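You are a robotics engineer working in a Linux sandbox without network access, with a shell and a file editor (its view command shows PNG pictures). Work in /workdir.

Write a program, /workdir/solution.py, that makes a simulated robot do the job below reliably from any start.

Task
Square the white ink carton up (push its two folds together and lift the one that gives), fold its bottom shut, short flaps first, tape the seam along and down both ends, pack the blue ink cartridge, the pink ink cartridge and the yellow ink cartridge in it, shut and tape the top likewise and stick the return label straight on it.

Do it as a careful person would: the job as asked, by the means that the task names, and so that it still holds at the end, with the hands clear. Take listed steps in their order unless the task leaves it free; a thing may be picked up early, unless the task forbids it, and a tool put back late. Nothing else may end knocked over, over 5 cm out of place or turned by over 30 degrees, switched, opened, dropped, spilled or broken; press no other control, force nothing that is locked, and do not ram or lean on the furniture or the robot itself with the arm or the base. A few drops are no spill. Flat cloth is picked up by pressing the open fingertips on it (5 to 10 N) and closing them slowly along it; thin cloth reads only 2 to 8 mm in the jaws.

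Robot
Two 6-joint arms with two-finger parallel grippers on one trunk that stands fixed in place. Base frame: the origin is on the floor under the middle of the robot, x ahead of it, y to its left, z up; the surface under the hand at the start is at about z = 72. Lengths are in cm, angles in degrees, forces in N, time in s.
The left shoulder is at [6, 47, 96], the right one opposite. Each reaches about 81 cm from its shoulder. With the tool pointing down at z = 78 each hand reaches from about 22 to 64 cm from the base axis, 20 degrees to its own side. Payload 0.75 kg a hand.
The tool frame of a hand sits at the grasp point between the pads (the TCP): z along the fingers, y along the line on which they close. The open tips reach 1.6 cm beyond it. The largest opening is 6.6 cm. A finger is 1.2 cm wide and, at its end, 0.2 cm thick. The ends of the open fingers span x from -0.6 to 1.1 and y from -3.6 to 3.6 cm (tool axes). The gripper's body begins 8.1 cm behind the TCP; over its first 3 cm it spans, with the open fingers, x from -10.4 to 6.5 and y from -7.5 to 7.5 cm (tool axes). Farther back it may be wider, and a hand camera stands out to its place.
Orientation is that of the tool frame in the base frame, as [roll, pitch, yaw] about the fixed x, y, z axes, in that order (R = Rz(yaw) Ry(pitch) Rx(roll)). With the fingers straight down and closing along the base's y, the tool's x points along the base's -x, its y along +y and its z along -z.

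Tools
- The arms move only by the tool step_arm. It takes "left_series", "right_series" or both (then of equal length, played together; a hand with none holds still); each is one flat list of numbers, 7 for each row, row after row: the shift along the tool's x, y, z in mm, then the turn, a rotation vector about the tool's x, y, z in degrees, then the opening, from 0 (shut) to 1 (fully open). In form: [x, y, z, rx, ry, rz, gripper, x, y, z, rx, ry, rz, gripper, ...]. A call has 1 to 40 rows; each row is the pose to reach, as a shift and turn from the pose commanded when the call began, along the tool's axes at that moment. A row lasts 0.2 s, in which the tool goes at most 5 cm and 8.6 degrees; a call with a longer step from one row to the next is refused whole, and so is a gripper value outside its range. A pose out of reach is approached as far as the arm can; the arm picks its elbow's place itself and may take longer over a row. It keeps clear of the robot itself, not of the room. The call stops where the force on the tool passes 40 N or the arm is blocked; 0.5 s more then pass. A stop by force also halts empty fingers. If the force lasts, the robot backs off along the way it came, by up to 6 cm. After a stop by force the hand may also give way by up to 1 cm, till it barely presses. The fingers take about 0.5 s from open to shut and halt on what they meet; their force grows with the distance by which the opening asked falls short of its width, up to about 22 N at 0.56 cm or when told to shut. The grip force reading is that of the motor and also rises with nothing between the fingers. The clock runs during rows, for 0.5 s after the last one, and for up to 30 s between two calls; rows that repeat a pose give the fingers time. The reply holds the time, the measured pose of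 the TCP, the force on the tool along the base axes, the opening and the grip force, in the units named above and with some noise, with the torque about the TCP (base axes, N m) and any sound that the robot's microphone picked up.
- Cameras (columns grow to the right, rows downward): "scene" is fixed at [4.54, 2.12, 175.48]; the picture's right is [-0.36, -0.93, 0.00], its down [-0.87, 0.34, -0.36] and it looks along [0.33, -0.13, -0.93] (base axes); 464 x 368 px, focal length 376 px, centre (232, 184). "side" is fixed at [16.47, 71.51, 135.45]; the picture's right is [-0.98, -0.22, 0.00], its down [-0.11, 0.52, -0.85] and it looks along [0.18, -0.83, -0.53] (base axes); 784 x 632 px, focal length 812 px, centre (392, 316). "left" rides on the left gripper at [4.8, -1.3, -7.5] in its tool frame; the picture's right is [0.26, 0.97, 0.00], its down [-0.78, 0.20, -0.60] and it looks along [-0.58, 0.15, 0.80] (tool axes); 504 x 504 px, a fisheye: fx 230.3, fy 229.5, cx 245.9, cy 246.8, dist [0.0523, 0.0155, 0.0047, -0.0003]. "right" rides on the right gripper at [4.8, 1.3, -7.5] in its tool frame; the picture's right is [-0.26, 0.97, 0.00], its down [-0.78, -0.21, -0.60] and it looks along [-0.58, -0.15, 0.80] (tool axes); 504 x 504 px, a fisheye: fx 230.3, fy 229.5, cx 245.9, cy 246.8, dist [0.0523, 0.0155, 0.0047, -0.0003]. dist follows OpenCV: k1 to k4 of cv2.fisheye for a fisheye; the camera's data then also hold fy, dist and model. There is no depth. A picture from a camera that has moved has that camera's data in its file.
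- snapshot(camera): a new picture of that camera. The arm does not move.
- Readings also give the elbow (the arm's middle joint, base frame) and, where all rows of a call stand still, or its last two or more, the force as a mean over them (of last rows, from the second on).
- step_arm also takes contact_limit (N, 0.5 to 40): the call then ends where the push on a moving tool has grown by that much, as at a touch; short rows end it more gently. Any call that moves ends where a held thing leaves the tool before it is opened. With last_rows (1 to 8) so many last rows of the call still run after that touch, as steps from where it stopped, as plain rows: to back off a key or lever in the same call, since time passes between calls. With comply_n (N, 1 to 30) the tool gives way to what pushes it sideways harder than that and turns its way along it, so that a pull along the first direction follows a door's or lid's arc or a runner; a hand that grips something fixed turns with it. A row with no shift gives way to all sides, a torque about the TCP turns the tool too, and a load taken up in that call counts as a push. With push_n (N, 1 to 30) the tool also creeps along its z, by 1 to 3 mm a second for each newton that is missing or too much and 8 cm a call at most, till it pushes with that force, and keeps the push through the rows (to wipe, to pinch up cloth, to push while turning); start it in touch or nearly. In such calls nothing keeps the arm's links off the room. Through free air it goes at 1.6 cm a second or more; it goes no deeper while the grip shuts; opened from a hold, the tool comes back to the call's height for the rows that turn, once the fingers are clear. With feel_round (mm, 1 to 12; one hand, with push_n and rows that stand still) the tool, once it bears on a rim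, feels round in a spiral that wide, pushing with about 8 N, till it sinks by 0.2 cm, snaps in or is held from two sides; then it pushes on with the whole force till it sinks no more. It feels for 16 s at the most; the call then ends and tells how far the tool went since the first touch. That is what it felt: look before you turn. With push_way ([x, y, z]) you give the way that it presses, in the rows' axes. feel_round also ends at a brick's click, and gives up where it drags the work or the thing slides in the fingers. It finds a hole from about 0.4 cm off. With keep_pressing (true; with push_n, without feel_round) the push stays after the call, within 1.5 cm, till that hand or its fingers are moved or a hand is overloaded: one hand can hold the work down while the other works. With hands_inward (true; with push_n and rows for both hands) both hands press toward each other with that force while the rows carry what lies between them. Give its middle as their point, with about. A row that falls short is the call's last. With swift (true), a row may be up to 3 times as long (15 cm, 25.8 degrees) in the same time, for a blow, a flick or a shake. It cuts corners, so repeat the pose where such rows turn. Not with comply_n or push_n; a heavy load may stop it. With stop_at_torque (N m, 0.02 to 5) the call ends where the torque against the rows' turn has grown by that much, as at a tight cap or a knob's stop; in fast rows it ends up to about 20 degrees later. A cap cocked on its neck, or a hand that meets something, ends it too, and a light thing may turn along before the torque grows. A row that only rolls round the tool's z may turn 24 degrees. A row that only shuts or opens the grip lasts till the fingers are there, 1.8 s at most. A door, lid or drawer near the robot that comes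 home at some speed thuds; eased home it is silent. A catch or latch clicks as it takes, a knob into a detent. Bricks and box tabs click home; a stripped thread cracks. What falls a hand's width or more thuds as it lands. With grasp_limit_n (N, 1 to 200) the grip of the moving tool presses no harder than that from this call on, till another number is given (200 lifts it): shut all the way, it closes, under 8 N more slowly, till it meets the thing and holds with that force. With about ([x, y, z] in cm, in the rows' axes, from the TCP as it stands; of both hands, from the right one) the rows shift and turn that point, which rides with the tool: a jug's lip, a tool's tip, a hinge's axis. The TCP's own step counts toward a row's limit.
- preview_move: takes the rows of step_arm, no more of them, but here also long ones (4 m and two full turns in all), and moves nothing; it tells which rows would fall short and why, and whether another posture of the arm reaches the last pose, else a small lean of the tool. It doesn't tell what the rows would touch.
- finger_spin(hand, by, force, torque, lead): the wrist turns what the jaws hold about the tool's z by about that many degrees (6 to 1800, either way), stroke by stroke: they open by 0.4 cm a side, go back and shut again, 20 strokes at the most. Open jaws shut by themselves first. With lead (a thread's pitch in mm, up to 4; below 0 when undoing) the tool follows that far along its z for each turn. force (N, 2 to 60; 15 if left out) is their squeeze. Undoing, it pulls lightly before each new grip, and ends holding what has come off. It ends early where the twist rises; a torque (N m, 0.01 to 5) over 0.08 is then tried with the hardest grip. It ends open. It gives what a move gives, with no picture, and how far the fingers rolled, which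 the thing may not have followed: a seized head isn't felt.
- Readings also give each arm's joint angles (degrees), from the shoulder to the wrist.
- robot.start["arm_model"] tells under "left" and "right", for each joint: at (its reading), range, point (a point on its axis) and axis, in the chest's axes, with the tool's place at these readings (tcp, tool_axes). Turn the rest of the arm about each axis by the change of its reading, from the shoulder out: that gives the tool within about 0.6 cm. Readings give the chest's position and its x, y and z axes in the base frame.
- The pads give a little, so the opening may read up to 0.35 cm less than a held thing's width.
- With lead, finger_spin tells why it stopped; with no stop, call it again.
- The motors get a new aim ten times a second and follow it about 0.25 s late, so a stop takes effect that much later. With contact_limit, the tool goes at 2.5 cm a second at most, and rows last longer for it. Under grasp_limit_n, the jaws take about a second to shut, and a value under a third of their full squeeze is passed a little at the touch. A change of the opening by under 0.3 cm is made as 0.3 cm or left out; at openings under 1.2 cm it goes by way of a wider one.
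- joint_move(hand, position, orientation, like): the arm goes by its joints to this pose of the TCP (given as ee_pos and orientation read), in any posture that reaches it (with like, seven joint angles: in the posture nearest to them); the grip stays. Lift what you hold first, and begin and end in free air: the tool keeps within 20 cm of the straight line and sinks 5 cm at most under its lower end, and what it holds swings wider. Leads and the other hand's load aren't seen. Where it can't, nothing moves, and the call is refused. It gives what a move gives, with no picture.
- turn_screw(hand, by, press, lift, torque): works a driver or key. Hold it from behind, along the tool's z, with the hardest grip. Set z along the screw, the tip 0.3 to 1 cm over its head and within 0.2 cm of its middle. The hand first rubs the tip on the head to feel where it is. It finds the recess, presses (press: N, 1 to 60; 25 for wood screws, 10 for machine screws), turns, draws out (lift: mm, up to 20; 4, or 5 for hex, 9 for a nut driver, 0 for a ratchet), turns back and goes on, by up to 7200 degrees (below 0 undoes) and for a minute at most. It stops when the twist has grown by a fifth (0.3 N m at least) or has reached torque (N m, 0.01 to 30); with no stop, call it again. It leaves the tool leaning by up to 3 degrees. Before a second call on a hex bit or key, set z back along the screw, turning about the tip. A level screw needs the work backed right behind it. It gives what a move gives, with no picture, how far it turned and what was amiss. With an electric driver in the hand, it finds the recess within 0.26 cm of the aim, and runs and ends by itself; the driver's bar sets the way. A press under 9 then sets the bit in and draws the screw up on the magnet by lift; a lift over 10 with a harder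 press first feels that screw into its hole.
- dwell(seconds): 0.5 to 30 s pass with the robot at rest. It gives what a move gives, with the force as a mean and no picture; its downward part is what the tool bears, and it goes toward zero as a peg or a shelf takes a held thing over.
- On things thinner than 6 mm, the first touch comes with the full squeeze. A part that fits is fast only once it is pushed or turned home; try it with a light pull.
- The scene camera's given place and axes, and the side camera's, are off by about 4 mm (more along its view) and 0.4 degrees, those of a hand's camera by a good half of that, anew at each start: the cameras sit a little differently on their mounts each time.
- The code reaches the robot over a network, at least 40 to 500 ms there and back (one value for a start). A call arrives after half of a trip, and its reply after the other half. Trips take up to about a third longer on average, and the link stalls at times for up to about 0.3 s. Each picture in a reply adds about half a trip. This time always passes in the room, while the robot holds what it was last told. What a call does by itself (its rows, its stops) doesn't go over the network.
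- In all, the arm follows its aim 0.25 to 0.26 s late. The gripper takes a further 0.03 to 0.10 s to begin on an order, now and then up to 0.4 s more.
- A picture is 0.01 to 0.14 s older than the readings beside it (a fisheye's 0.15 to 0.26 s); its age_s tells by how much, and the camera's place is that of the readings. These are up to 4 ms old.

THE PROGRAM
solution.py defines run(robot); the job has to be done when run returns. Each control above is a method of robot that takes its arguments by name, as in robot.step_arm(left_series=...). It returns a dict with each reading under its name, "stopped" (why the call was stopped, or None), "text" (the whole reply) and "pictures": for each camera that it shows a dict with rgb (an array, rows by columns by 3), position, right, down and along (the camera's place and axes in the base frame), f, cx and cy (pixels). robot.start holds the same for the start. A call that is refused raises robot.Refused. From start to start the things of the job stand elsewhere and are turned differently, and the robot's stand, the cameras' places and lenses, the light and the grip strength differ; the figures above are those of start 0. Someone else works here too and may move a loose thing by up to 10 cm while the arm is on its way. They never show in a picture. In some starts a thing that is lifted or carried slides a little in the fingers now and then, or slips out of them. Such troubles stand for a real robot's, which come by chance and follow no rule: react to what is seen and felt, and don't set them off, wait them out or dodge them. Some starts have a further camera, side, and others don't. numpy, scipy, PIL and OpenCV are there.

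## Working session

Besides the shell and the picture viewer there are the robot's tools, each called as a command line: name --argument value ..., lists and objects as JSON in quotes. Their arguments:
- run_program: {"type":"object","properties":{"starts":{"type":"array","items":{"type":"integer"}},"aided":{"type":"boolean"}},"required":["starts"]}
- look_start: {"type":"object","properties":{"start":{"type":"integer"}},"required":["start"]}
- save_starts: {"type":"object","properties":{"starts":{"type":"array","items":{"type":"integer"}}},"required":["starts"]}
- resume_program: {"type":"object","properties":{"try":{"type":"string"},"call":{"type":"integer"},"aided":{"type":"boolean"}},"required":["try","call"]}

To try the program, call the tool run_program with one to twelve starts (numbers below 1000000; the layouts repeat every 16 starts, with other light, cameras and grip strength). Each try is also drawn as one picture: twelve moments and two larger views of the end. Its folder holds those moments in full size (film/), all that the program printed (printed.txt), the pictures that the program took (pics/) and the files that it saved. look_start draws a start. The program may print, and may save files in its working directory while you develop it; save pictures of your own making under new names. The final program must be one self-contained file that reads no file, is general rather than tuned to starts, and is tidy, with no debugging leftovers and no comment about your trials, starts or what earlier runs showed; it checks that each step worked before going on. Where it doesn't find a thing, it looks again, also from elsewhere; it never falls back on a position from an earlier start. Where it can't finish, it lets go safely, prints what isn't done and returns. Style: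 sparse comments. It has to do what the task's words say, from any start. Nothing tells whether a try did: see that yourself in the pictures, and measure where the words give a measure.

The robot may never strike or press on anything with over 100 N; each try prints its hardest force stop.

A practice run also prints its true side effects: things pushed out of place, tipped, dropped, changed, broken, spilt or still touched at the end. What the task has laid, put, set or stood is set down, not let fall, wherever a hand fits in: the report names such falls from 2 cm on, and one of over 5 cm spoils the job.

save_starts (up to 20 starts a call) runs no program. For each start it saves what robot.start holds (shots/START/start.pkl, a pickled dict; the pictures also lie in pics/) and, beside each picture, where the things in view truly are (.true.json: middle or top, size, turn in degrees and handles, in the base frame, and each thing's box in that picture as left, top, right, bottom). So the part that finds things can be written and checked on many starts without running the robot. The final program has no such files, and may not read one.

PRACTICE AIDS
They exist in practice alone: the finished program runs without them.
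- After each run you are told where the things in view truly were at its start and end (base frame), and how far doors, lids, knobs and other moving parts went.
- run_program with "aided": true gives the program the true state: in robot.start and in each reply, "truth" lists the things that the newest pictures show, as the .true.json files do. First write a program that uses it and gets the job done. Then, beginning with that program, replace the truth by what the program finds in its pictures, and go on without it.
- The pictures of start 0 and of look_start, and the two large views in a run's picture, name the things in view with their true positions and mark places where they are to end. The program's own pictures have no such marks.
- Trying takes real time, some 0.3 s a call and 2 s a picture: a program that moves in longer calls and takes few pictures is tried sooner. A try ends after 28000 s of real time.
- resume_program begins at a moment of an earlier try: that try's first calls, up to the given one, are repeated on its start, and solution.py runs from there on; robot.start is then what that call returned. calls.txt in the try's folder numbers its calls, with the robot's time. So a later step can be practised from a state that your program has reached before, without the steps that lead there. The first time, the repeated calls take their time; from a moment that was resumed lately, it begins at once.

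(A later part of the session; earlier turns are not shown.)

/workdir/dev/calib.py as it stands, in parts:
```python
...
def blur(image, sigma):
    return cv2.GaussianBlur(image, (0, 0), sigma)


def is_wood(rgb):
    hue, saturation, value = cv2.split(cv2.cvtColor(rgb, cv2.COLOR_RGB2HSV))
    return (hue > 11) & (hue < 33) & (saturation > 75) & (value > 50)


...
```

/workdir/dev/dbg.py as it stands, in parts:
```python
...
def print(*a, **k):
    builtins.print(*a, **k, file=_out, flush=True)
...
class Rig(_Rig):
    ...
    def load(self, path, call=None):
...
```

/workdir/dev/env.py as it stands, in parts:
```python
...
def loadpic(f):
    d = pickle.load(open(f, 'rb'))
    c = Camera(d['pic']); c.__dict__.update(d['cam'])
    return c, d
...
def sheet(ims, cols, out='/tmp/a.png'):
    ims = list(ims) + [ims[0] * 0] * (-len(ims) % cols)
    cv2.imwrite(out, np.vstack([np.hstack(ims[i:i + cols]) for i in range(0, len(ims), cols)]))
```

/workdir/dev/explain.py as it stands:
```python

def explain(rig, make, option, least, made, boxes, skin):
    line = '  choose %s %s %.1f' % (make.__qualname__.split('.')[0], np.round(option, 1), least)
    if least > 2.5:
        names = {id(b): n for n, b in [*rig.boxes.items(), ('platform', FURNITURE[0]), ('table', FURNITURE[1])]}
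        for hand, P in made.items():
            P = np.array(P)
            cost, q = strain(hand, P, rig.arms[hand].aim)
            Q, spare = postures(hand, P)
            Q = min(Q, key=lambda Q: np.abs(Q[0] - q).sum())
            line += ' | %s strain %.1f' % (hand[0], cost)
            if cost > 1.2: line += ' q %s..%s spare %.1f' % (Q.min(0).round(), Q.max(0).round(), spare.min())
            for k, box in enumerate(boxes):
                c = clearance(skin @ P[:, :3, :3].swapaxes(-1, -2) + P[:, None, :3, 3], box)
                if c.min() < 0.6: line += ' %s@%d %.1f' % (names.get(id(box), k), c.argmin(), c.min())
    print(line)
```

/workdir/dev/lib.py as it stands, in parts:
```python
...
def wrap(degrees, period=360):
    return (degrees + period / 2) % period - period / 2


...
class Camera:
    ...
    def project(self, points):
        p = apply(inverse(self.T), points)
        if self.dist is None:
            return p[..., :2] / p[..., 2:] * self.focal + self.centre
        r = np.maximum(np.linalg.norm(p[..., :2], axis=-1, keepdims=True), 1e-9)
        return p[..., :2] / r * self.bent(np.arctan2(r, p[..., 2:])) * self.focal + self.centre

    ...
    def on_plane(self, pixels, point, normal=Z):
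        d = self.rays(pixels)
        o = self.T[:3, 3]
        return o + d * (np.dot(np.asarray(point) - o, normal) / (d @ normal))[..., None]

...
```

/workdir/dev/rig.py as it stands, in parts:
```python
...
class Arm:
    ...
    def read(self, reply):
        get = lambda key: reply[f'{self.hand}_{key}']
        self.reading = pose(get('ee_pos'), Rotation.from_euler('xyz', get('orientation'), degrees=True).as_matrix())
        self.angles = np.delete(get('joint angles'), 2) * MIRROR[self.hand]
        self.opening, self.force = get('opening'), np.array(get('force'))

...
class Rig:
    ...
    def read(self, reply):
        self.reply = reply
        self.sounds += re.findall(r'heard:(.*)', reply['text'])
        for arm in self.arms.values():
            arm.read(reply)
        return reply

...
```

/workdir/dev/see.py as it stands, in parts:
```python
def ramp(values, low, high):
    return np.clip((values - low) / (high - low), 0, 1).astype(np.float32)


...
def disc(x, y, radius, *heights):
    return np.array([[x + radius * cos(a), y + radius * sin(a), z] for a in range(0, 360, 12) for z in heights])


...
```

View /tmp/a.png

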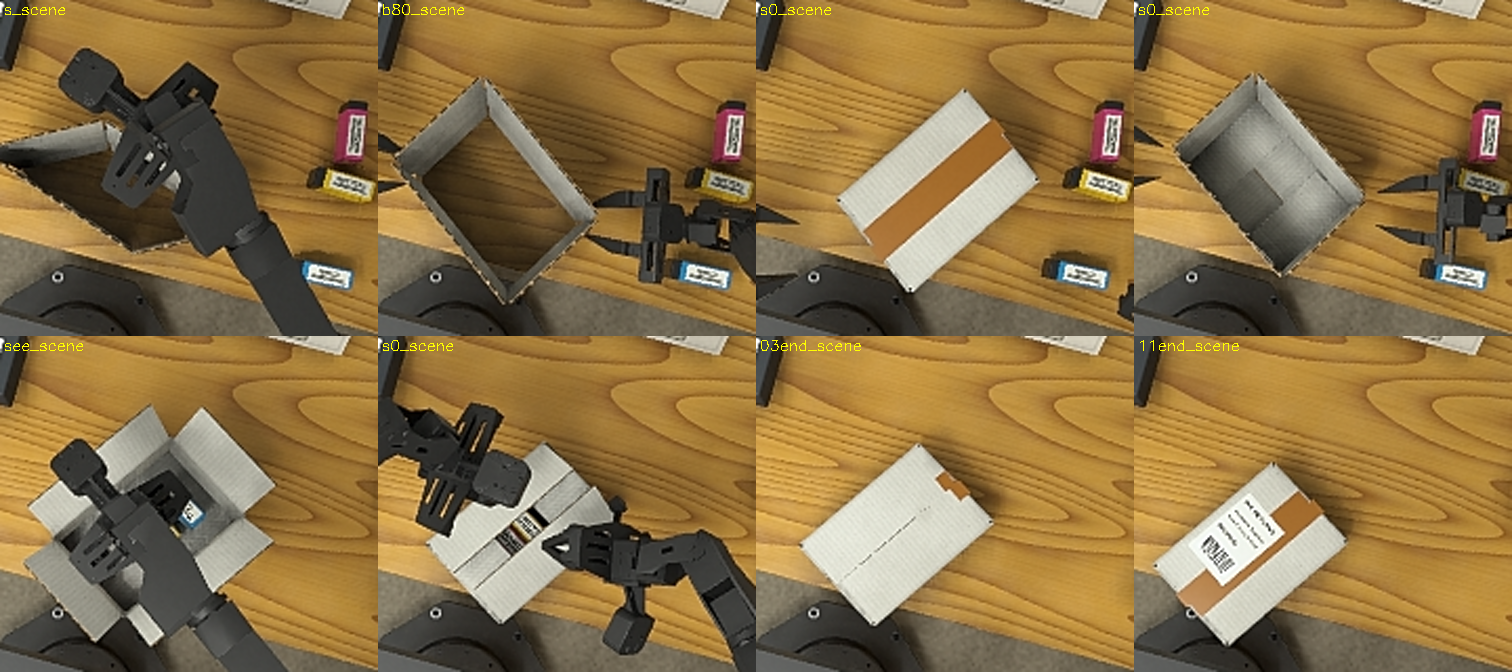

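```bash
cd /workdir; cat > dev/find.py <<'EOF'


def silhouette(camera, solids, size=None, origin=0, scale=1):
    mask = np.zeros(size or camera.rgb.shape[:2], np.uint8)
    for solid in solids:
        pixels = (camera.project(solid) - origin + 0.5) * scale - 0.5
        cv2.fillConvexPoly(mask, cv2.convexHull(np.int32(pixels.clip(-9999, 9999) * 16)), 1, shift=4)
    return mask


def grown(mask, pixels):
    return cv2.dilate(mask.astype(np.uint8), cv2.getStructuringElement(cv2.MORPH_ELLIPSE, (2 * pixels + 1,) * 2)) > 0


def search(camera, evidence, solids, starts, reach):
    """Slides each guess (x, y and further numbers) to where its silhouette best covers the evidence; best first."""
    found = []
    for x in map(np.array, starts):
        middle = np.vstack(solids(x)).mean(0)
        pixel = camera.project(middle)
        half = int(np.abs(camera.project(np.vstack(solids(x))) - pixel).max()) + 5
        mask = silhouette(camera, solids(x), (2 * half + 1,) * 2, pixel - half)
        scores = cv2.filter2D(evidence, -1, np.float32(mask - 0.5 * (grown(mask, 4) & ~grown(mask, 1))), borderType=cv2.BORDER_CONSTANT)
        near = silhouette(camera, [disc(*middle[:2], reach, middle[2])])
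        _, score, _, best = cv2.minMaxLoc(scores, near)
        found.append((score, x + np.r_[(camera.on_plane(best, middle) - middle)[:2], 0 * x[2:]]))
    return [x for score, x in sorted(found, key=lambda pair: -pair[0])]


def settle(camera, evidence, solids, start, steps):
    """Refines a guess; gives also the evidence covered, its mean, and how much lies just outside in proportion."""
    pixels = camera.project(np.vstack(solids(start)))
    origin, size = pixels.min(0).round() - 16, np.int32(np.ptp(pixels, axis=0)) + 32
    scale = int(np.clip(450 / size.max(), 1, 4))
    grid = np.float32((np.indices(size[::-1] * scale)[::-1] + 0.5) / scale - 0.5 + origin[:, None, None])
    fine = cv2.remap(evidence, *grid, cv2.INTER_LINEAR)
    cover = lambda x: silhouette(camera, solids(x), fine.shape, origin, scale)
    score = lambda x: np.dot(cover(x).ravel(), fine.ravel()) - 3 * scale**2 * np.abs((x - start) / steps)[3:].sum()
    x, best = start, score(start)
    for part in (1, 0.5, 0.25, 0.12, 0.06):
        for _ in range(8):
            before = x
            for step in np.vstack([np.diag(steps), -np.diag(steps)]) * part:
                while (value := score(x + step)) > best:
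                    x, best = x + step, value
            if x is before:
                break
    mask = cover(x) > 0
    seen = np.abs(fine[mask]).sum() + 0.1 * mask.sum() + 1
    return x, best / scale**2, fine[mask].sum() / seen, fine[grown(mask, 8 * scale) & ~grown(mask, scale + 1)].clip(0).sum() / seen


def locate(camera, evidence, solids, starts, steps, reach):
    """The numbers that place a thing, and how well it fits there, from 0 to 1."""
    tried = search(camera, evidence, solids, starts, reach)[:3] if reach else map(np.array, starts)
    x, _, inside, outside = max((settle(camera, evidence, solids, x, np.array(steps, float)) for x in tried), key=lambda fit: fit[1])
    return x, inside - outside


def largest(mask):
    count, labels, stats, _ = cv2.connectedComponentsWithStats(mask.astype(np.uint8))
    return (labels == 1 + stats[1:, cv2.CC_STAT_AREA].argmax()) if count > 1 else labels > 0


class Colours:
    """What a picture shows, judged against the colours of the table and of white card."""

    def __init__(self, camera, wood=None, white=None):
        rgb = blur(camera.rgb.astype(np.float32), 0.5)
        if wood is None:
            woody = is_wood(camera.rgb)
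            wood = np.median(rgb[woody], 0)
            self.table = np.zeros(woody.shape, np.uint8)
            cv2.fillConvexPoly(self.table, cv2.convexHull(cv2.findNonZero(largest(~grown(~woody, 2)).astype(np.uint8))), 1)
            others = rgb[(self.table > 0) & ~grown(woody, 1)]
            white = np.median(others[others.min(1) >= np.percentile(others.min(1), 70)], 0)
        self.references = wood, white
        r, g, b = cv2.split(rgb / np.float32(white))
        cool = lambda r, b: (b - r) / (b + r + 0.06)
        hue = lambda r, g, b: np.degrees(np.arctan2(3**0.5 * (g - b), 2 * r - g - b))
        self.bright = np.maximum(r, g).clip(b)
        strong = ramp((self.bright - np.minimum(r, g).clip(None, b)) / (self.bright + 0.1), 0.2, 0.4)
        near = lambda angle, width: strong * ramp(width - np.abs(wrap(hue(r, g, b) - angle)), -4, 4)
        self.pale = ramp(1 - cool(r, b) / cool(*(wood / white)[::2]), 0.3, 0.7)
        self.tints = {'blue': near(205, 40), 'pink': near(335, 27), 'yellow': near(hue(*wood / white) + 29, 21)}
        self.grey = self.pale * (1 - self.tints['blue']) * (1 - self.tints['pink'])
        self.white = self.grey * ramp(self.bright, 0.45, 0.7)
        self.tape = near(hue(*wood / white) - 17, 11)
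EOF
cat > /tmp/l.py <<'EOF'
exec(open('/workdir/dev/env.py').read())
exec(open('/workdir/dev/find.py').read())
ims=[]
def shot(s):
    return Camera(pickle.load(open(f'shots/{s}/start.pkl','rb'))['pictures']['scene'])
for c in [loadpic('runs/069_start%d/room028_scene.pkl'%s)[0] for s in (0,9)]+[shot(s) for s in (8,10,4)]+[loadpic('runs/060_start11/03end_scene.pkl')[0]]:
    k=Colours(c); print(k.references)
    im=np.dstack([k.tints['blue']+k.white*.7+k.grey*.3,k.tints['yellow']+k.white*.7+k.grey*.3+.25*k.tape,k.tints['pink']+k.tints['yellow']+k.white*.7+k.grey*.3+k.tape*.6]).clip(0,1)*255*(0.5+0.5*k.table[...,None])
    ims.append(np.uint8(im))
sheet(ims,3)
EOF
python3 /tmp/l.py
```

```text
(array([169.79, 124.26,  54.15], dtype=float32), array([225.11, 219.15, 195.38], dtype=float32))
(array([205.99, 152.45,  70.93], dtype=float32), array([254.82, 254.61, 239.5 ], dtype=float32))
(array([220.65, 167.61,  78.04], dtype=float32), array([254.36, 254.24, 249.11], dtype=float32))
(array([159.32, 109.84,  52.07], dtype=float32), array([63.42, 65.37, 82.96], dtype=float32))
(array([151.  , 102.86,  45.81], dtype=float32), array([ 48.7 ,  74.47, 105.76], dtype=float32))
(array([176.52, 133.19,  60.46], dtype=float32), array([225.22, 223.44, 207.5 ], dtype=float32))
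```

View /tmp/a.png

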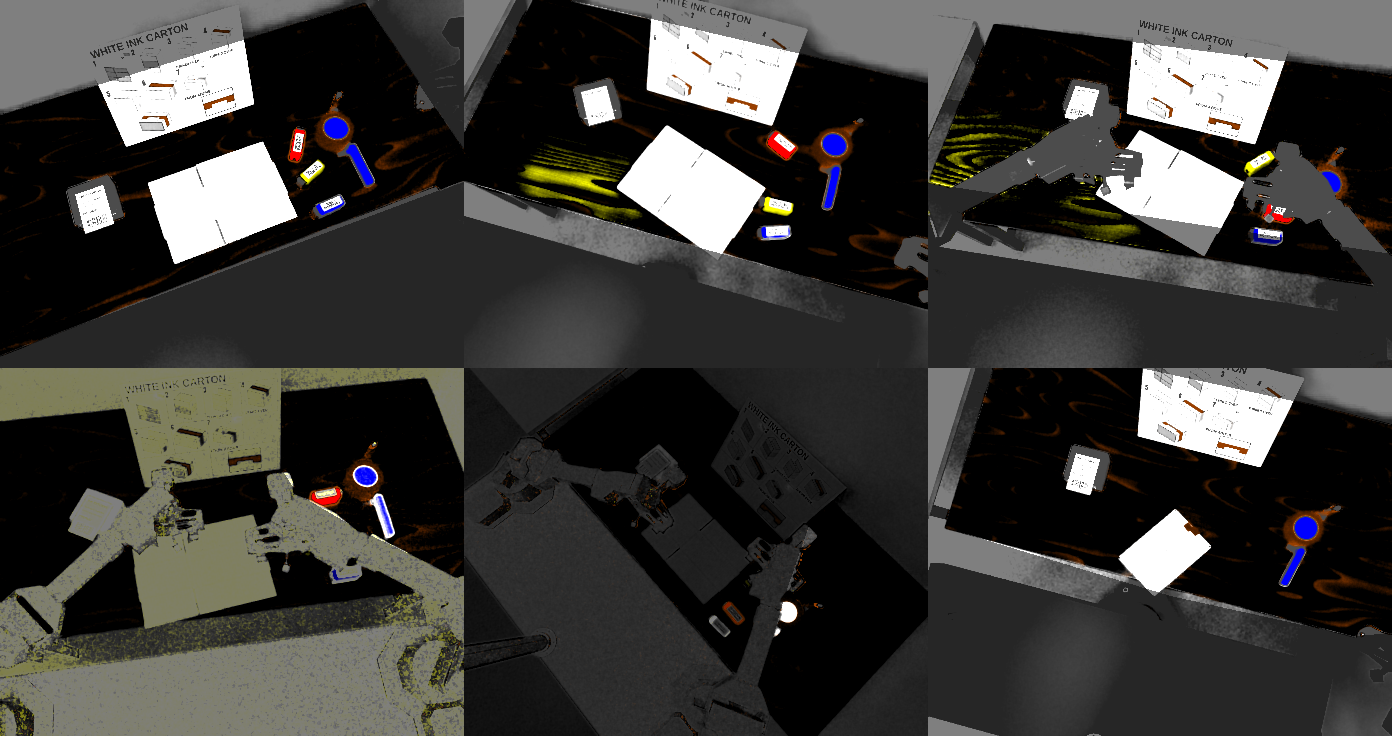

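```bash
cd /workdir; wc -l dev/*.py | tail -70; cat dev/go.sh; cat dev/env.py; cat dev/lib.py
```

```text
    22 dev/a6.py
    63 dev/a7.py
    34 dev/a8.py
    26 dev/a9.py
    23 dev/base0.py
   121 dev/calib.py
     8 dev/crop.py
   173 dev/dbg.py
    18 dev/e1.py
    23 dev/e10.py
     5 dev/e11.py
    20 dev/e12.py
    24 dev/e13.py
    22 dev/e14.py
    23 dev/e15.py
    30 dev/e16.py
     8 dev/e17.py
    25 dev/e18.py
    63 dev/e19.py
    21 dev/e2.py
    27 dev/e20.py
    21 dev/e21.py
    24 dev/e22.py
    25 dev/e23.py
    23 dev/e24.py
    42 dev/e25.py
    46 dev/e26.py
    34 dev/e27.py
    41 dev/e28.py
    23 dev/e29.py
    21 dev/e3.py
    22 dev/e30.py
    39 dev/e31.py
    67 dev/e32.py
    66 dev/e33.py
    35 dev/e34.py
    32 dev/e35.py
    48 dev/e36.py
    16 dev/e37.py
    15 dev/e38.py
    14 dev/e39.py
    12 dev/e3b.py
    13 dev/e4.py
     9 dev/e40.py
    14 dev/e41.py
    17 dev/e42.py
    44 dev/e43.py
    51 dev/e44.py
     2 dev/e45.py
    18 dev/e5.py
    16 dev/e6.py
    17 dev/e7.py
    32 dev/e8.py
    16 dev/e9.py
    35 dev/env.py
    16 dev/explain.py
    88 dev/find.py
     7 dev/ik.py
   670 dev/job.py
   372 dev/job_old.py
   168 dev/lib.py
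    21 dev/ov.py
   329 dev/rig.py
   159 dev/rig0.py
   292 dev/rig1.py
    94 dev/see.py
    15 dev/sheet.py
    55 dev/truth.py
    19 dev/view.py
  4124 total
#!/bin/bash
cd /workdir; cat dev/lib.py dev/rig.py dev/calib.py dev/see.py dev/job.py dev/dbg.py dev/explain.py dev/truth.py "$@" > solution.py; python3 -m py_compile solution.py
import sys, glob, pickle, json, os, time
os.chdir('/workdir')
for _f in ('lib', 'rig', 'calib', 'see', 'explain'):
    if os.path.exists(f'dev/{_f}.py'): exec(open(f'dev/{_f}.py').read())
np.set_printoptions(precision=2, suppress=True, linewidth=200)
def loadpic(f):
    d = pickle.load(open(f, 'rb'))
    c = Camera(d['pic']); c.__dict__.update(d['cam'])
    return c, d
def thing(d, name):
    return next((t for t in d['truth'] or [] if t['name'] == name), None)
def true_hold(d):
    t = thing(d, 'blue tape gun')
    if not t: return None
    c, h = apply(inverse(d['at']['right']), [t['centre'], t['handles'][0]])
    v = np.sign(c[1] - h[1]) * Y
    d = c - h
    u = unit([d[0], 0, d[2]])
    R = np.column_stack([u, v, np.cross(u, v)])
    R = R @ rot(Z, math.degrees(math.atan2(d @ v, d @ u) - math.atan2(1.75, 9.35)))
    return pose(c - R @ [-14.15, 5.05, 0], R)
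def ring(c, r, w, n=24):
    return np.array([[c[0] + r * cos(a), c[1] + r * sin(a), w] for a in np.linspace(0, 360, n, endpoint=False)])
def draw(im, cam, P, col=(0, 0, 255), s=1):
    for p in cam.project(P): cv2.circle(im, (int((p[0] + .5) * s * 8 - 4), int((p[1] + .5) * s * 8 - 4)), 8, col, -1, cv2.LINE_AA, 3)
def edges(box, n=20):
    F, h = box
    P = []
    for a in range(3):
        for s in itertools.product((-1, 1), repeat=2):
            for t in np.linspace(-1, 1, n): P.append(np.insert(np.array(s, float), a, t) * h)
    return apply(F, P)
def sheet(ims, cols, out='/tmp/a.png'):
    ims = list(ims) + [ims[0] * 0] * (-len(ims) % cols)
    cv2.imwrite(out, np.vstack([np.hstack(ims[i:i + cols]) for i in range(0, len(ims), cols)]))
import itertools
import math
import re

import cv2
import numpy as np
from scipy.optimize import least_squares
from scipy.spatial.transform import Rotation

HANDS = ('left', 'right')
X, Y, Z = np.eye(3)
TABLE = 72.
TIP = np.array([0.35, 0, 1.6])


def unit(v):
    v = np.asarray(v, float)
    return v / np.linalg.norm(v)


def from_rotvec(v):
    return cv2.Rodrigues(np.radians(np.asarray(v, float)))[0]


def rot(axis, degrees):
    return from_rotvec(unit(axis) * degrees)


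def rotvec(R):
    return Rotation.from_matrix(R).as_rotvec(degrees=True)


def pose(p=(0, 0, 0), R=np.eye(3)):
    T = np.eye(4)
    T[:3, :3], T[:3, 3] = R, p
    return T


def nudge(x):
    return pose(x[:3], from_rotvec(x[3:6]))


def inverse(T):
    return pose(-T[:3, :3].T @ T[:3, 3], T[:3, :3].T)


def apply(T, points):
    return np.asarray(points, float) @ T[:3, :3].T + T[:3, 3]


def shifted(T, d):
    return pose(T[:3, 3] + d, T[:3, :3])


def aim(z, x):
    """Tool axes with the fingers along z and the tool's x as near to x as can be."""
    z = unit(z)
    x = unit(np.asarray(x, float) - z * np.dot(x, z))
    return np.column_stack([x, np.cross(z, x), z])


def blend(A, B, s):
    turn = rotvec(A[:3, :3].T @ B[:3, :3])
    return pose(A[:3, 3] + s * (B[:3, 3] - A[:3, 3]), A[:3, :3] @ from_rotvec(s * turn))


def gap(A, B):
    alike = ((A[:3, :3] * B[:3, :3]).sum() - 1) / 2
    return np.linalg.norm(A[:3, 3] - B[:3, 3]), math.degrees(math.acos(min(1, max(-1, alike))))


def sin(degrees):
    return math.sin(math.radians(degrees))


def cos(degrees):
    return math.cos(math.radians(degrees))


def heading(v):
    return math.degrees(math.atan2(v[1], v[0]))


def placed(x, y, z, yaw):
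    return pose([x, y, z], rot(Z, yaw))


def wrap(degrees, period=360):
    return (degrees + period / 2) % period - period / 2


UPPER, FORE, HAND, CRANK = 30.59, 30.0, 19.97, 11.23
LIMITS = np.array([[-175, 175], [-104, 70], [2, 178], [-175, 175], [-105, 126], [-175, 175]], float)
TOOL_AT_ZERO = np.array([[0, 0, 1], [0, 1, 0], [-1, 0, 0]], float)
SHOULDER = {'left': np.array([6., 47, 96]), 'right': np.array([6., -47, 96])}
MIRROR = {'left': np.array([-1, 1, 1, -1, 1, -1]), 'right': np.ones(6)}


def chain(hand, q):
    """The tool's pose, and each joint's point and axis."""
    R0 = rot(Z, q[0])
    s = SHOULDER[hand]
    elbow = s + R0 @ rot(Y, q[1] + CRANK) @ Z * UPPER
    R2 = R0 @ rot(Y, q[1] + q[2] - 90)
    wrist = elbow + R2 @ X * FORE
    R3 = R2 @ rot(X, q[3])
    R5 = R3 @ rot(Y, q[4]) @ rot(X, q[5])
    points = np.array([s, s, elbow, wrist, wrist, wrist])
    axes = np.array([Z, R0 @ Y, R0 @ Y, R2 @ X, R3 @ Y, R5 @ X])
    return pose(wrist + R5 @ X * HAND, R5 @ TOOL_AT_ZERO), points, axes


def postures(hand, T):
    """Joint angles for poses, with the wrist bent either way, and the reach to spare in cm."""
    w = T[..., :3, 3] - HAND * T[..., :3, 2] - SHOULDER[hand]
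    waist, d = np.arctan2(w[..., 1], w[..., 0]), np.linalg.norm(w, axis=-1)
    rise, spare = np.arcsin(w[..., 2] / d), UPPER + FORE - d
    corner = lambda a, b: np.arccos(np.clip((a * a + d * d - b * b) / (2 * a * d), -1, 1))
    shoulder = math.pi / 2 - rise - corner(UPPER, FORE) - math.radians(CRANK)
    slope = corner(FORE, UPPER) - rise
    fore = Rotation.from_euler('ZY', np.column_stack([waist.ravel(), slope.ravel()])).as_matrix()
    M = fore.reshape(*d.shape, 3, 3).swapaxes(-1, -2) @ T[..., :3, :3] @ TOOL_AT_ZERO.T
    q = np.degrees(np.stack([waist, shoulder, slope + math.pi / 2 - shoulder, np.arctan2(M[..., 1, 0], -M[..., 2, 0]),
                             np.arccos(np.clip(M[..., 0, 0], -1, 1)), np.arctan2(M[..., 0, 1], M[..., 0, 2])], -1))
    return np.stack([q, wrap(q * [1, 1, 1, 1, -1, 1] + [0, 0, 0, 180, 0, 180])]), spare


def solve_joints(hand, T, near):
    return min(near + wrap(postures(hand, T)[0] - near), key=lambda q: np.abs(q - near).sum())


class Camera:
    def __init__(self, picture):
        self.rgb = picture.get('rgb')
        axes = np.column_stack([picture['right'], picture['down'], picture['along']])
        self.T = pose(picture['position'], Rotation.from_matrix(axes).as_matrix())
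        self.focal = np.array([picture['f'], picture.get('fy', picture['f'])])
        self.centre = np.array([picture['cx'], picture['cy']])
        self.dist = np.array(picture['dist']) if picture.get('model') == 'fisheye' else None

    def bent(self, angle):
        return angle * (1 + sum(k * angle**(2 * i + 2) for i, k in enumerate(self.dist)))

    def project(self, points):
        p = apply(inverse(self.T), points)
        if self.dist is None:
            return p[..., :2] / p[..., 2:] * self.focal + self.centre
        r = np.maximum(np.linalg.norm(p[..., :2], axis=-1, keepdims=True), 1e-9)
        return p[..., :2] / r * self.bent(np.arctan2(r, p[..., 2:])) * self.focal + self.centre

    def rays(self, pixels):
        u = (np.asarray(pixels, float) - self.centre) / self.focal
        r = np.maximum(np.linalg.norm(u, axis=-1, keepdims=True), 1e-9)
        if self.dist is None:
            angle = np.arctan(r)
        else:
            table = np.linspace(0, 1.7, 400)
            angle = np.interp(r, self.bent(table), table)
        return np.concatenate([u / r * np.sin(angle), np.cos(angle)], -1) @ self.T[:3, :3].T

    def on_plane(self, pixels, point, normal=Z):
        d = self.rays(pixels)
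        o = self.T[:3, 3]
        return o + d * (np.dot(np.asarray(point) - o, normal) / (d @ normal))[..., None]

    def sample(self, points, image=None):
        uv = self.project(points).astype(np.float32)
        return cv2.remap(self.rgb if image is None else image, uv[..., 0], uv[..., 1], cv2.INTER_LINEAR)
```

```bash
cd /workdir; cat dev/rig.py
```

```text
SOFTNESS = np.array([0.33, 0.29, 0.16, 0.8, 0.5, 3])


def toward(azimuth, tilt, roll=0):
    """Fingers leaning from straight down toward an azimuth; at roll 0 the housing is on top."""
    return rot(Z, azimuth) @ rot(Y, -tilt) @ np.diag([-1., 1, -1]) @ rot(Z, roll)


def tip_pose(p, R, point=TIP):
    return pose(np.asarray(p, float) - R @ point, R)


def strain(hand, paths, near):
    """How badly an arm follows each of some paths of poses, and the joint angles to begin with."""
    Q, spare = postures(hand, paths)
    cost = (overrun(Q, 8) + 0.1 * overrun(Q, 30)).sum(-1).max(-1) / 3 + np.maximum(0, 25 - np.abs(Q[..., 4])).max(-1) / 15
    cost += (3 * np.maximum(0, 1.5 - spare) + 0.1 * np.maximum(0, 5 - spare)).max(-1)
    cost += 20 * (np.abs(np.diff(Q, axis=-2)) > 150).any((-1, -2)) + np.abs(Q[..., 0, :] - near).sum(-1) / 1000
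    side = cost.argmin(0)
    return cost.min(0), np.where(side[..., None], Q[1, ..., 0, :], Q[0, ..., 0, :])


def best_joints(hand, path, near):
    """Joint angles for the first of some poses, in the posture that serves them all."""
    path = path if isinstance(path, list) else [path]
    return strain(hand, np.array([blend(A, B, s) for A, B in zip(path, path[1:]) for s in (0, 0.25, 0.5, 0.75)] + path[-1:]), near)[1]


def choose(rig, options, make, boxes, opening=0, spared=4, dislike=None, margin=1.5, cargo=None):
    """The option whose paths of poses suit the arms best and leave the hands most room, and what it costs."""
    options = list(options)
    made = [make(*option) for option in options]
    paths = {hand: np.array([path[hand] for path in made]) for hand in made[0]}
    cost = sum(strain(hand, P, rig.arms[hand].aim)[0] for hand, P in paths.items())
    cost = cost + [dislike(*option) if dislike else 0 for option in options]
    skin = hull(opening, spared) if cargo is None else np.vstack([hull(opening, spared), cargo])
    best, least = 0, math.inf
    for batch in np.array_split(np.argsort(cost), math.ceil(len(cost) / 30)):
        if cost[batch[0]] >= least:
            break
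        total = cost[batch]
        for P in paths.values():
            points = skin @ P[batch, :, :3, :3].swapaxes(-1, -2) + P[batch, :, None, :3, 3]
            room = np.array([clearance(points, box).min(-1) for box in boxes])
            total = total + np.maximum(0, margin - room).max(0) + 3 * np.maximum(0, 0.4 - room).sum(0)
        if total.min() < least:
            best, least = batch[total.argmin()], total.min()
    explain(rig, make, options[best], least, made[best], boxes, skin)  #D
    return options[best], least


def overrun(q, margin=0):
    return np.maximum(0, np.maximum(LIMITS[:, 0] + margin - q, q - LIMITS[:, 1] + margin))


class Arm:
    def __init__(self, hand):
        self.hand = hand
        self.offset, self.bias = np.zeros(6), np.zeros(6)
        self.mount = np.eye(4)
        self.grip = 1.
        self.point, self.push = TIP, np.zeros(3)
        self.load_at, self.load = TIP, 0.
        self.cargo = np.zeros((0, 3))

    def read(self, reply):
        get = lambda key: reply[f'{self.hand}_{key}']
        self.reading = pose(get('ee_pos'), Rotation.from_euler('xyz', get('orientation'), degrees=True).as_matrix())
        self.angles = np.delete(get('joint angles'), 2) * MIRROR[self.hand]
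        self.opening, self.force = get('opening'), np.array(get('force'))

    def restart(self):
        self.sent, self.aim, self.push = self.reading.copy(), self.q, np.zeros(3)

    @property
    def q(self):
        return self.angles + self.offset

    @property
    def at(self):
        return chain(self.hand, self.q)[0] @ inverse(chain(self.hand, self.angles)[0]) @ self.reading

    @property
    def goal(self):
        return chain(self.hand, self.aim)[0]

    @property
    def tip(self):
        return apply(self.at, TIP)

    @property
    def lag(self):
        return apply(self.goal, TIP) - self.tip

    def command(self, q, sense, push):
        """The pose to ask for, so that the joints get to q against friction, droop, load and push."""
        T, points, axes = chain(self.hand, q)
        moments = np.cross(apply(T, self.point) - points, push) + np.cross(apply(T, self.load_at) - points, self.load * Z)
        give = SOFTNESS * (moments * axes).sum(1) / 100
        lever = np.linalg.norm((apply(T, [0, 0, -8]) - SHOULDER[self.hand])[:2]) / 30
        friction = np.array([0.15, 0.15 + 0.55 * lever, 0.39, 0.18, 0.25, 0.18])
        droop = np.array([-0.1, 0.85 - 0.8 * lever, -0.1, 0, 0, 0])
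        return chain(self.hand, q - self.offset + self.bias + droop + give + sense * friction)[0]


class Rig:
    def __init__(self, robot):
        self.robot = robot
        self.arms = {hand: Arm(hand) for hand in HANDS}
        self.left, self.right = self.arms.values()
        self.scene_fix = np.eye(4)
        self.boxes, self.sounds = {}, []
        self.read(robot.start)
        for arm in self.arms.values():
            arm.restart()

    def read(self, reply):
        self.reply = reply
        self.sounds += re.findall(r'heard:(.*)', reply['text'])
        for arm in self.arms.values():
            arm.read(reply)
        return reply

    def plan(self, goals, speed, turn):
        """Joint rows through lists of goals: poses are reached in a line, joint angles by the joints."""
        rows = [{hand: self.arms[hand].aim for hand in goals}]
        for k in range(max(map(len, goals.values()))):
            first = rows[-1]
            ends = {hand: path[min(k, len(path) - 1)] for hand, path in goals.items()}
            starts = {hand: chain(hand, q)[0] for hand, q in first.items()}
            done, stride = 0., 1.
            while done < 1 - 1e-9:
                stride = min(stride * 1.5, 1 - done)
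                for _ in range(12):
                    row, load = {}, 0
                    for hand, end in ends.items():
                        last, s = rows[-1][hand], done + stride
                        if end.ndim == 1:
                            row[hand] = first[hand] + s * (end - first[hand])
                        else:
                            row[hand] = solve_joints(hand, blend(starts[hand], end, s), last)
                        shift, angle = gap(chain(hand, last)[0], chain(hand, row[hand])[0])
                        load = max(load, shift / speed, angle / turn, np.abs(row[hand] - last).max() / 13)
                    if load <= 1:
                        break
                    stride *= max(0.3, 0.97 / load)
                done += stride
                rows.append(row)
        return rows

    def go(self, speed=2.5, turn=6., hold=2, grip=None, ease=False, push=None, options=None, **goals):
        """Moves one hand or both; tells whether all of the way was gone. With ease the jaws move in step with it."""
        rows = self.plan({hand: g if isinstance(g, list) else [g] for hand, g in goals.items()}, speed, turn)
        arms, moving = [self.arms[hand] for hand in goals], len(rows) - 1
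        changes = [(push or {}).get(arm.hand, arm.push) - arm.push for arm in arms]
        ramp = max(1, math.ceil(np.linalg.norm(changes, axis=1).max() / 4))
        rows += [rows[-1]] * (max(0, ramp - moving) + max(1, 2 * hold))
        senses, steps = np.zeros((len(arms), 6)), []
        for k, (last, row) in enumerate(zip(rows, rows[1:]), 1):
            senses = np.clip(senses + [(row[hand] - last[hand]) / 0.12 for hand in goals], -1, 1) * (k < len(rows) - 1)
            steps.append([])
            for arm, sense, change in zip(arms, senses, changes):
                force = arm.push + change * min(1, k / ramp)
                opening = np.interp(k if ease else moving, [0, moving], [arm.grip, (grip or {}).get(arm.hand, arm.grip)])
                steps[-1].append((arm.command(row[arm.hand], sense, force), row[arm.hand], force, opening))
        return self.play(arms, steps, options or {})

    def play(self, arms, steps, options):
        """Sends steps of pose, joints, push and opening; goes on after stops that only tell of jaws losing touch."""
        for _ in range(12):
            rows, last = [], [arm.sent for arm in arms]
            for step in steps:
                parts = 1 + int(np.max([np.divide(gap(T, end[0]), [4.8, 8.4]) for T, end in zip(last, step)]))
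                rows += [[(blend(T, end[0], (i + 1) / parts), *end[1:]) for T, end in zip(last, step)] for i in range(parts)]
                last = [end[0] for end in step]
            series = {}
            for arm, column in zip(arms, zip(*rows[:40])):
                moves = [(inverse(arm.sent) @ T, opening) for T, _, _, opening in column]
                series[arm.hand + '_series'] = [round(float(v), 4) for D, opening in moves for v in (*D[:3, 3] * 10, *rotvec(D[:3, :3]), opening)]
            reply = self.read(self.robot.step_arm(**series, **options))
            short = re.search(r'out of reach.*?row (\d+)', reply['text'])
            slipped = re.search(r'stopped in row (\d+).*held thing left', reply['text'])
            done = int((slipped or short)[1]) if slipped or short else min(40, len(rows))
            for arm, reached in zip(arms, rows[done - 1]):
                arm.sent, arm.aim, arm.push, arm.grip = reached
                if reply['stopped']:
                    arm.restart()
                elif np.abs(arm.q - arm.aim).max() > 25:
                    arm.aim = solve_joints(arm.hand, arm.goal, arm.q)
            if short or reply['stopped'] and not slipped:
                return False
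            steps = rows[max(0, done - 2):] if slipped or reply['stopped'] else rows[done:]
            if not steps:
                return True
        return False

    def swing(self, grip=None, speed=3.5, **goals):
        """Goes by the joints, round what is in the way, to joint angles, a pose or the first of some poses."""
        ends = {hand: g if np.shape(g) == (6,) else best_joints(hand, g, self.arms[hand].aim) for hand, g in goals.items()}
        paths = {}
        for hand, end in ends.items():
            other = self.arms[HANDS[hand == 'left']]
            boxes = self.room()
            for q in (other.aim, ends.get(other.hand, other.aim)):
                boxes += hand_boxes(chain(other.hand, q)[0])
            paths[hand] = route(self.arms[hand], end, boxes)
        if max(map(len, paths.values())) == 1:
            return self.go(grip=grip, speed=speed, turn=7.5, **paths)
        return self.go(grip=grip, speed=speed, turn=7.5, **{hand: path if len(path) > 1 else list(np.linspace(self.arms[hand].aim, path[0], 4)[1:])
                                                            for hand, path in paths.items()})

    def things(self, *but):
        return [box for name, box in self.boxes.items() if name not in but]

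    def room(self, *but):
        return FURNITURE + self.things(*but)

    def wait(self, seconds):
        self.read(self.robot.dwell(seconds=seconds))

    def heard(self, sound):
        """How often a sound was heard since last asked."""
        count = sum(len(re.findall(r'\b' + sound, line)) for line in self.sounds)
        self.sounds = [line.replace(sound, '') for line in self.sounds]
        return count

    def jaws(self, wait=3, options=None, **openings):
        return self.go(hold=wait, grip=openings, options=options, **{hand: self.arms[hand].aim for hand in openings})

    def learn(self, *hands):
        """In free air: takes what the joints still lack as their bias."""
        for hand in hands:
            arm = self.arms[hand]
            lack = arm.aim - arm.q
            arm.bias += lack
            arm.aim = arm.q.copy()

    def picture(self, camera):
        return self.placed(camera, self.robot.snapshot(camera=camera)['pictures'][camera])

    def placed(self, name, picture):
        camera = Camera(picture)
        camera.name = name
        if name in HANDS:
            arm = self.arms[name]
            camera.angles = arm.angles
            camera.in_hand = inverse(chain(name, arm.angles)[0]) @ camera.T
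            camera.T = chain(name, arm.q)[0] @ arm.mount @ camera.in_hand
        else:
            camera.T = camera.T @ self.scene_fix
        return camera


def hull(opening, spared=0):
    """Points on the surface of a hand, in its tool frame, save for so many cm of the fingertips."""
    points = [[0.35 + edge * (0.55 + 0.32 * back), side * (3.3 * opening + 0.2 + 0.38 * back), 1.6 - back]
              for back in np.arange(spared, 7.5, 1.2) for edge in (-1, 0, 1) for side in (-1, 1)]
    return np.vstack([points, *[box_points(box, 2.2) for box in HAND_PARTS]])


def clearance(points, box):
    frame, half = box
    outside = np.abs(apply(inverse(frame), points)) - half
    return (np.linalg.norm(np.maximum(outside, 0), axis=-1) + np.minimum(outside.max(-1), 0)).min(-1)


def span(low, high, frame=np.eye(4)):
    low, high = np.asarray(low, float), np.asarray(high, float)
    return frame @ pose((low + high) / 2), (high - low) / 2


def box_points(box, step=4):
    frame, half = box
    grid = np.meshgrid(*[np.linspace(-h, h, 1 + math.ceil(2 * h / step)) for h in half])
    points = np.stack(grid, -1).reshape(-1, 3)
    return apply(frame, points[(np.abs(points) > half - 1e-6).any(1)])


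FURNITURE = [span([-35, -70, 76.5], [15, 70, 83.5]), span([0, -150, 0], [150, 150, TABLE])]
HAND_PARTS = [span([-2.7, -7.6, -10.2], [2, 7.6, -7.4]), span([-11, -2.2, -13.5], [-4, 2.2, -9]), span([4.3, -2.2, -10], [6.5, 2.2, -7]),
              span([-2, -2, -22], [2, 2, -12])]
HAND_BOXES = [span([-2, -4, -7], [2.5, 4, 1.6]), span([-11, -7.5, -14], [6.5, 7.5, -7]), span([-3, -3, -25], [3, 3, -14])]


def hand_boxes(T):
    return [(T @ frame, half) for frame, half in HAND_BOXES]


def bodies(hand, Q, points):
    """Where points of a hand, and its forearm, are at many sets of joint angles."""
    Q = np.atleast_2d(Q)
    turned = lambda axes, *angles: Rotation.from_euler(axes, np.column_stack(angles), degrees=True).as_matrix()
    elbow = SHOULDER[hand] + turned('ZY', Q[:, 0], Q[:, 1] + CRANK)[..., 2] * UPPER
    fore = turned('ZY', Q[:, 0], Q[:, 1] + Q[:, 2] - 90)
    tool = fore @ turned('XYX', *Q[:, 3:].T) @ TOOL_AT_ZERO
    tcp = elbow + fore[..., 0] * FORE + tool[..., 2] * HAND
    sleeve = np.array([[x, y, z] for x in (12, 18, 24, 30) for y in (-2.5, 2.5) for z in (-2.5, 2.5)])
    return np.concatenate([points @ tool.transpose(0, 2, 1) + tcp[:, None], sleeve @ fore.transpose(0, 2, 1) + elbow[:, None]], 1)


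def route(arm, end, boxes, margin=2.5):
    """Joint angles by way of which an arm gets to others with the most room."""
    start, points = arm.aim, np.vstack([hull(arm.grip)[::2], arm.cargo])
    room = lambda P: np.array([clearance(P, box) for box in boxes])
    rims = bodies(arm.hand, [start, end], points)
    at_rims = room(rims)

    def lack(path):
        Q = np.vstack([np.linspace(a, b, 2 + int(np.abs(b - a).max() / 5)) for a, b in zip([start, *path], path)])
        P = bodies(arm.hand, Q, points)
        away = np.linalg.norm(P[:, None] - rims, axis=-1).max(-1)
        needed = np.minimum(margin, (at_rims[:, None] - 0.3 + 0.1 * away).min(-1))
        return (needed - room(P)).max()

    random = np.random.default_rng(0)
    best, least = [end], lack([end])
    for reach in (8, 16, 28, 45):
        vias = start + (end - start) * random.uniform([0, 0.5], [0.5, 1], (50, 2))[..., None]
        vias += reach * (random.normal(size=(50, 2, 6)) * [0.5, 0.4, 0.5, 0.3, 0.6, 0.3] + [0, -0.8, 0, 0, 0, 0])
        paths = [[*np.clip(via, LIMITS[:, 0] + 8, LIMITS[:, 1] - 8), end] for via in vias]
        for path in sorted(paths, key=lambda path: np.abs(np.diff([start, *path], axis=0)).max(1).sum()):
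            if least <= 0:
                return best
            if (found := lack(path)) < least:
                best, least = path, found
    print('  !! no route', arm.hand, least)
    return best
```

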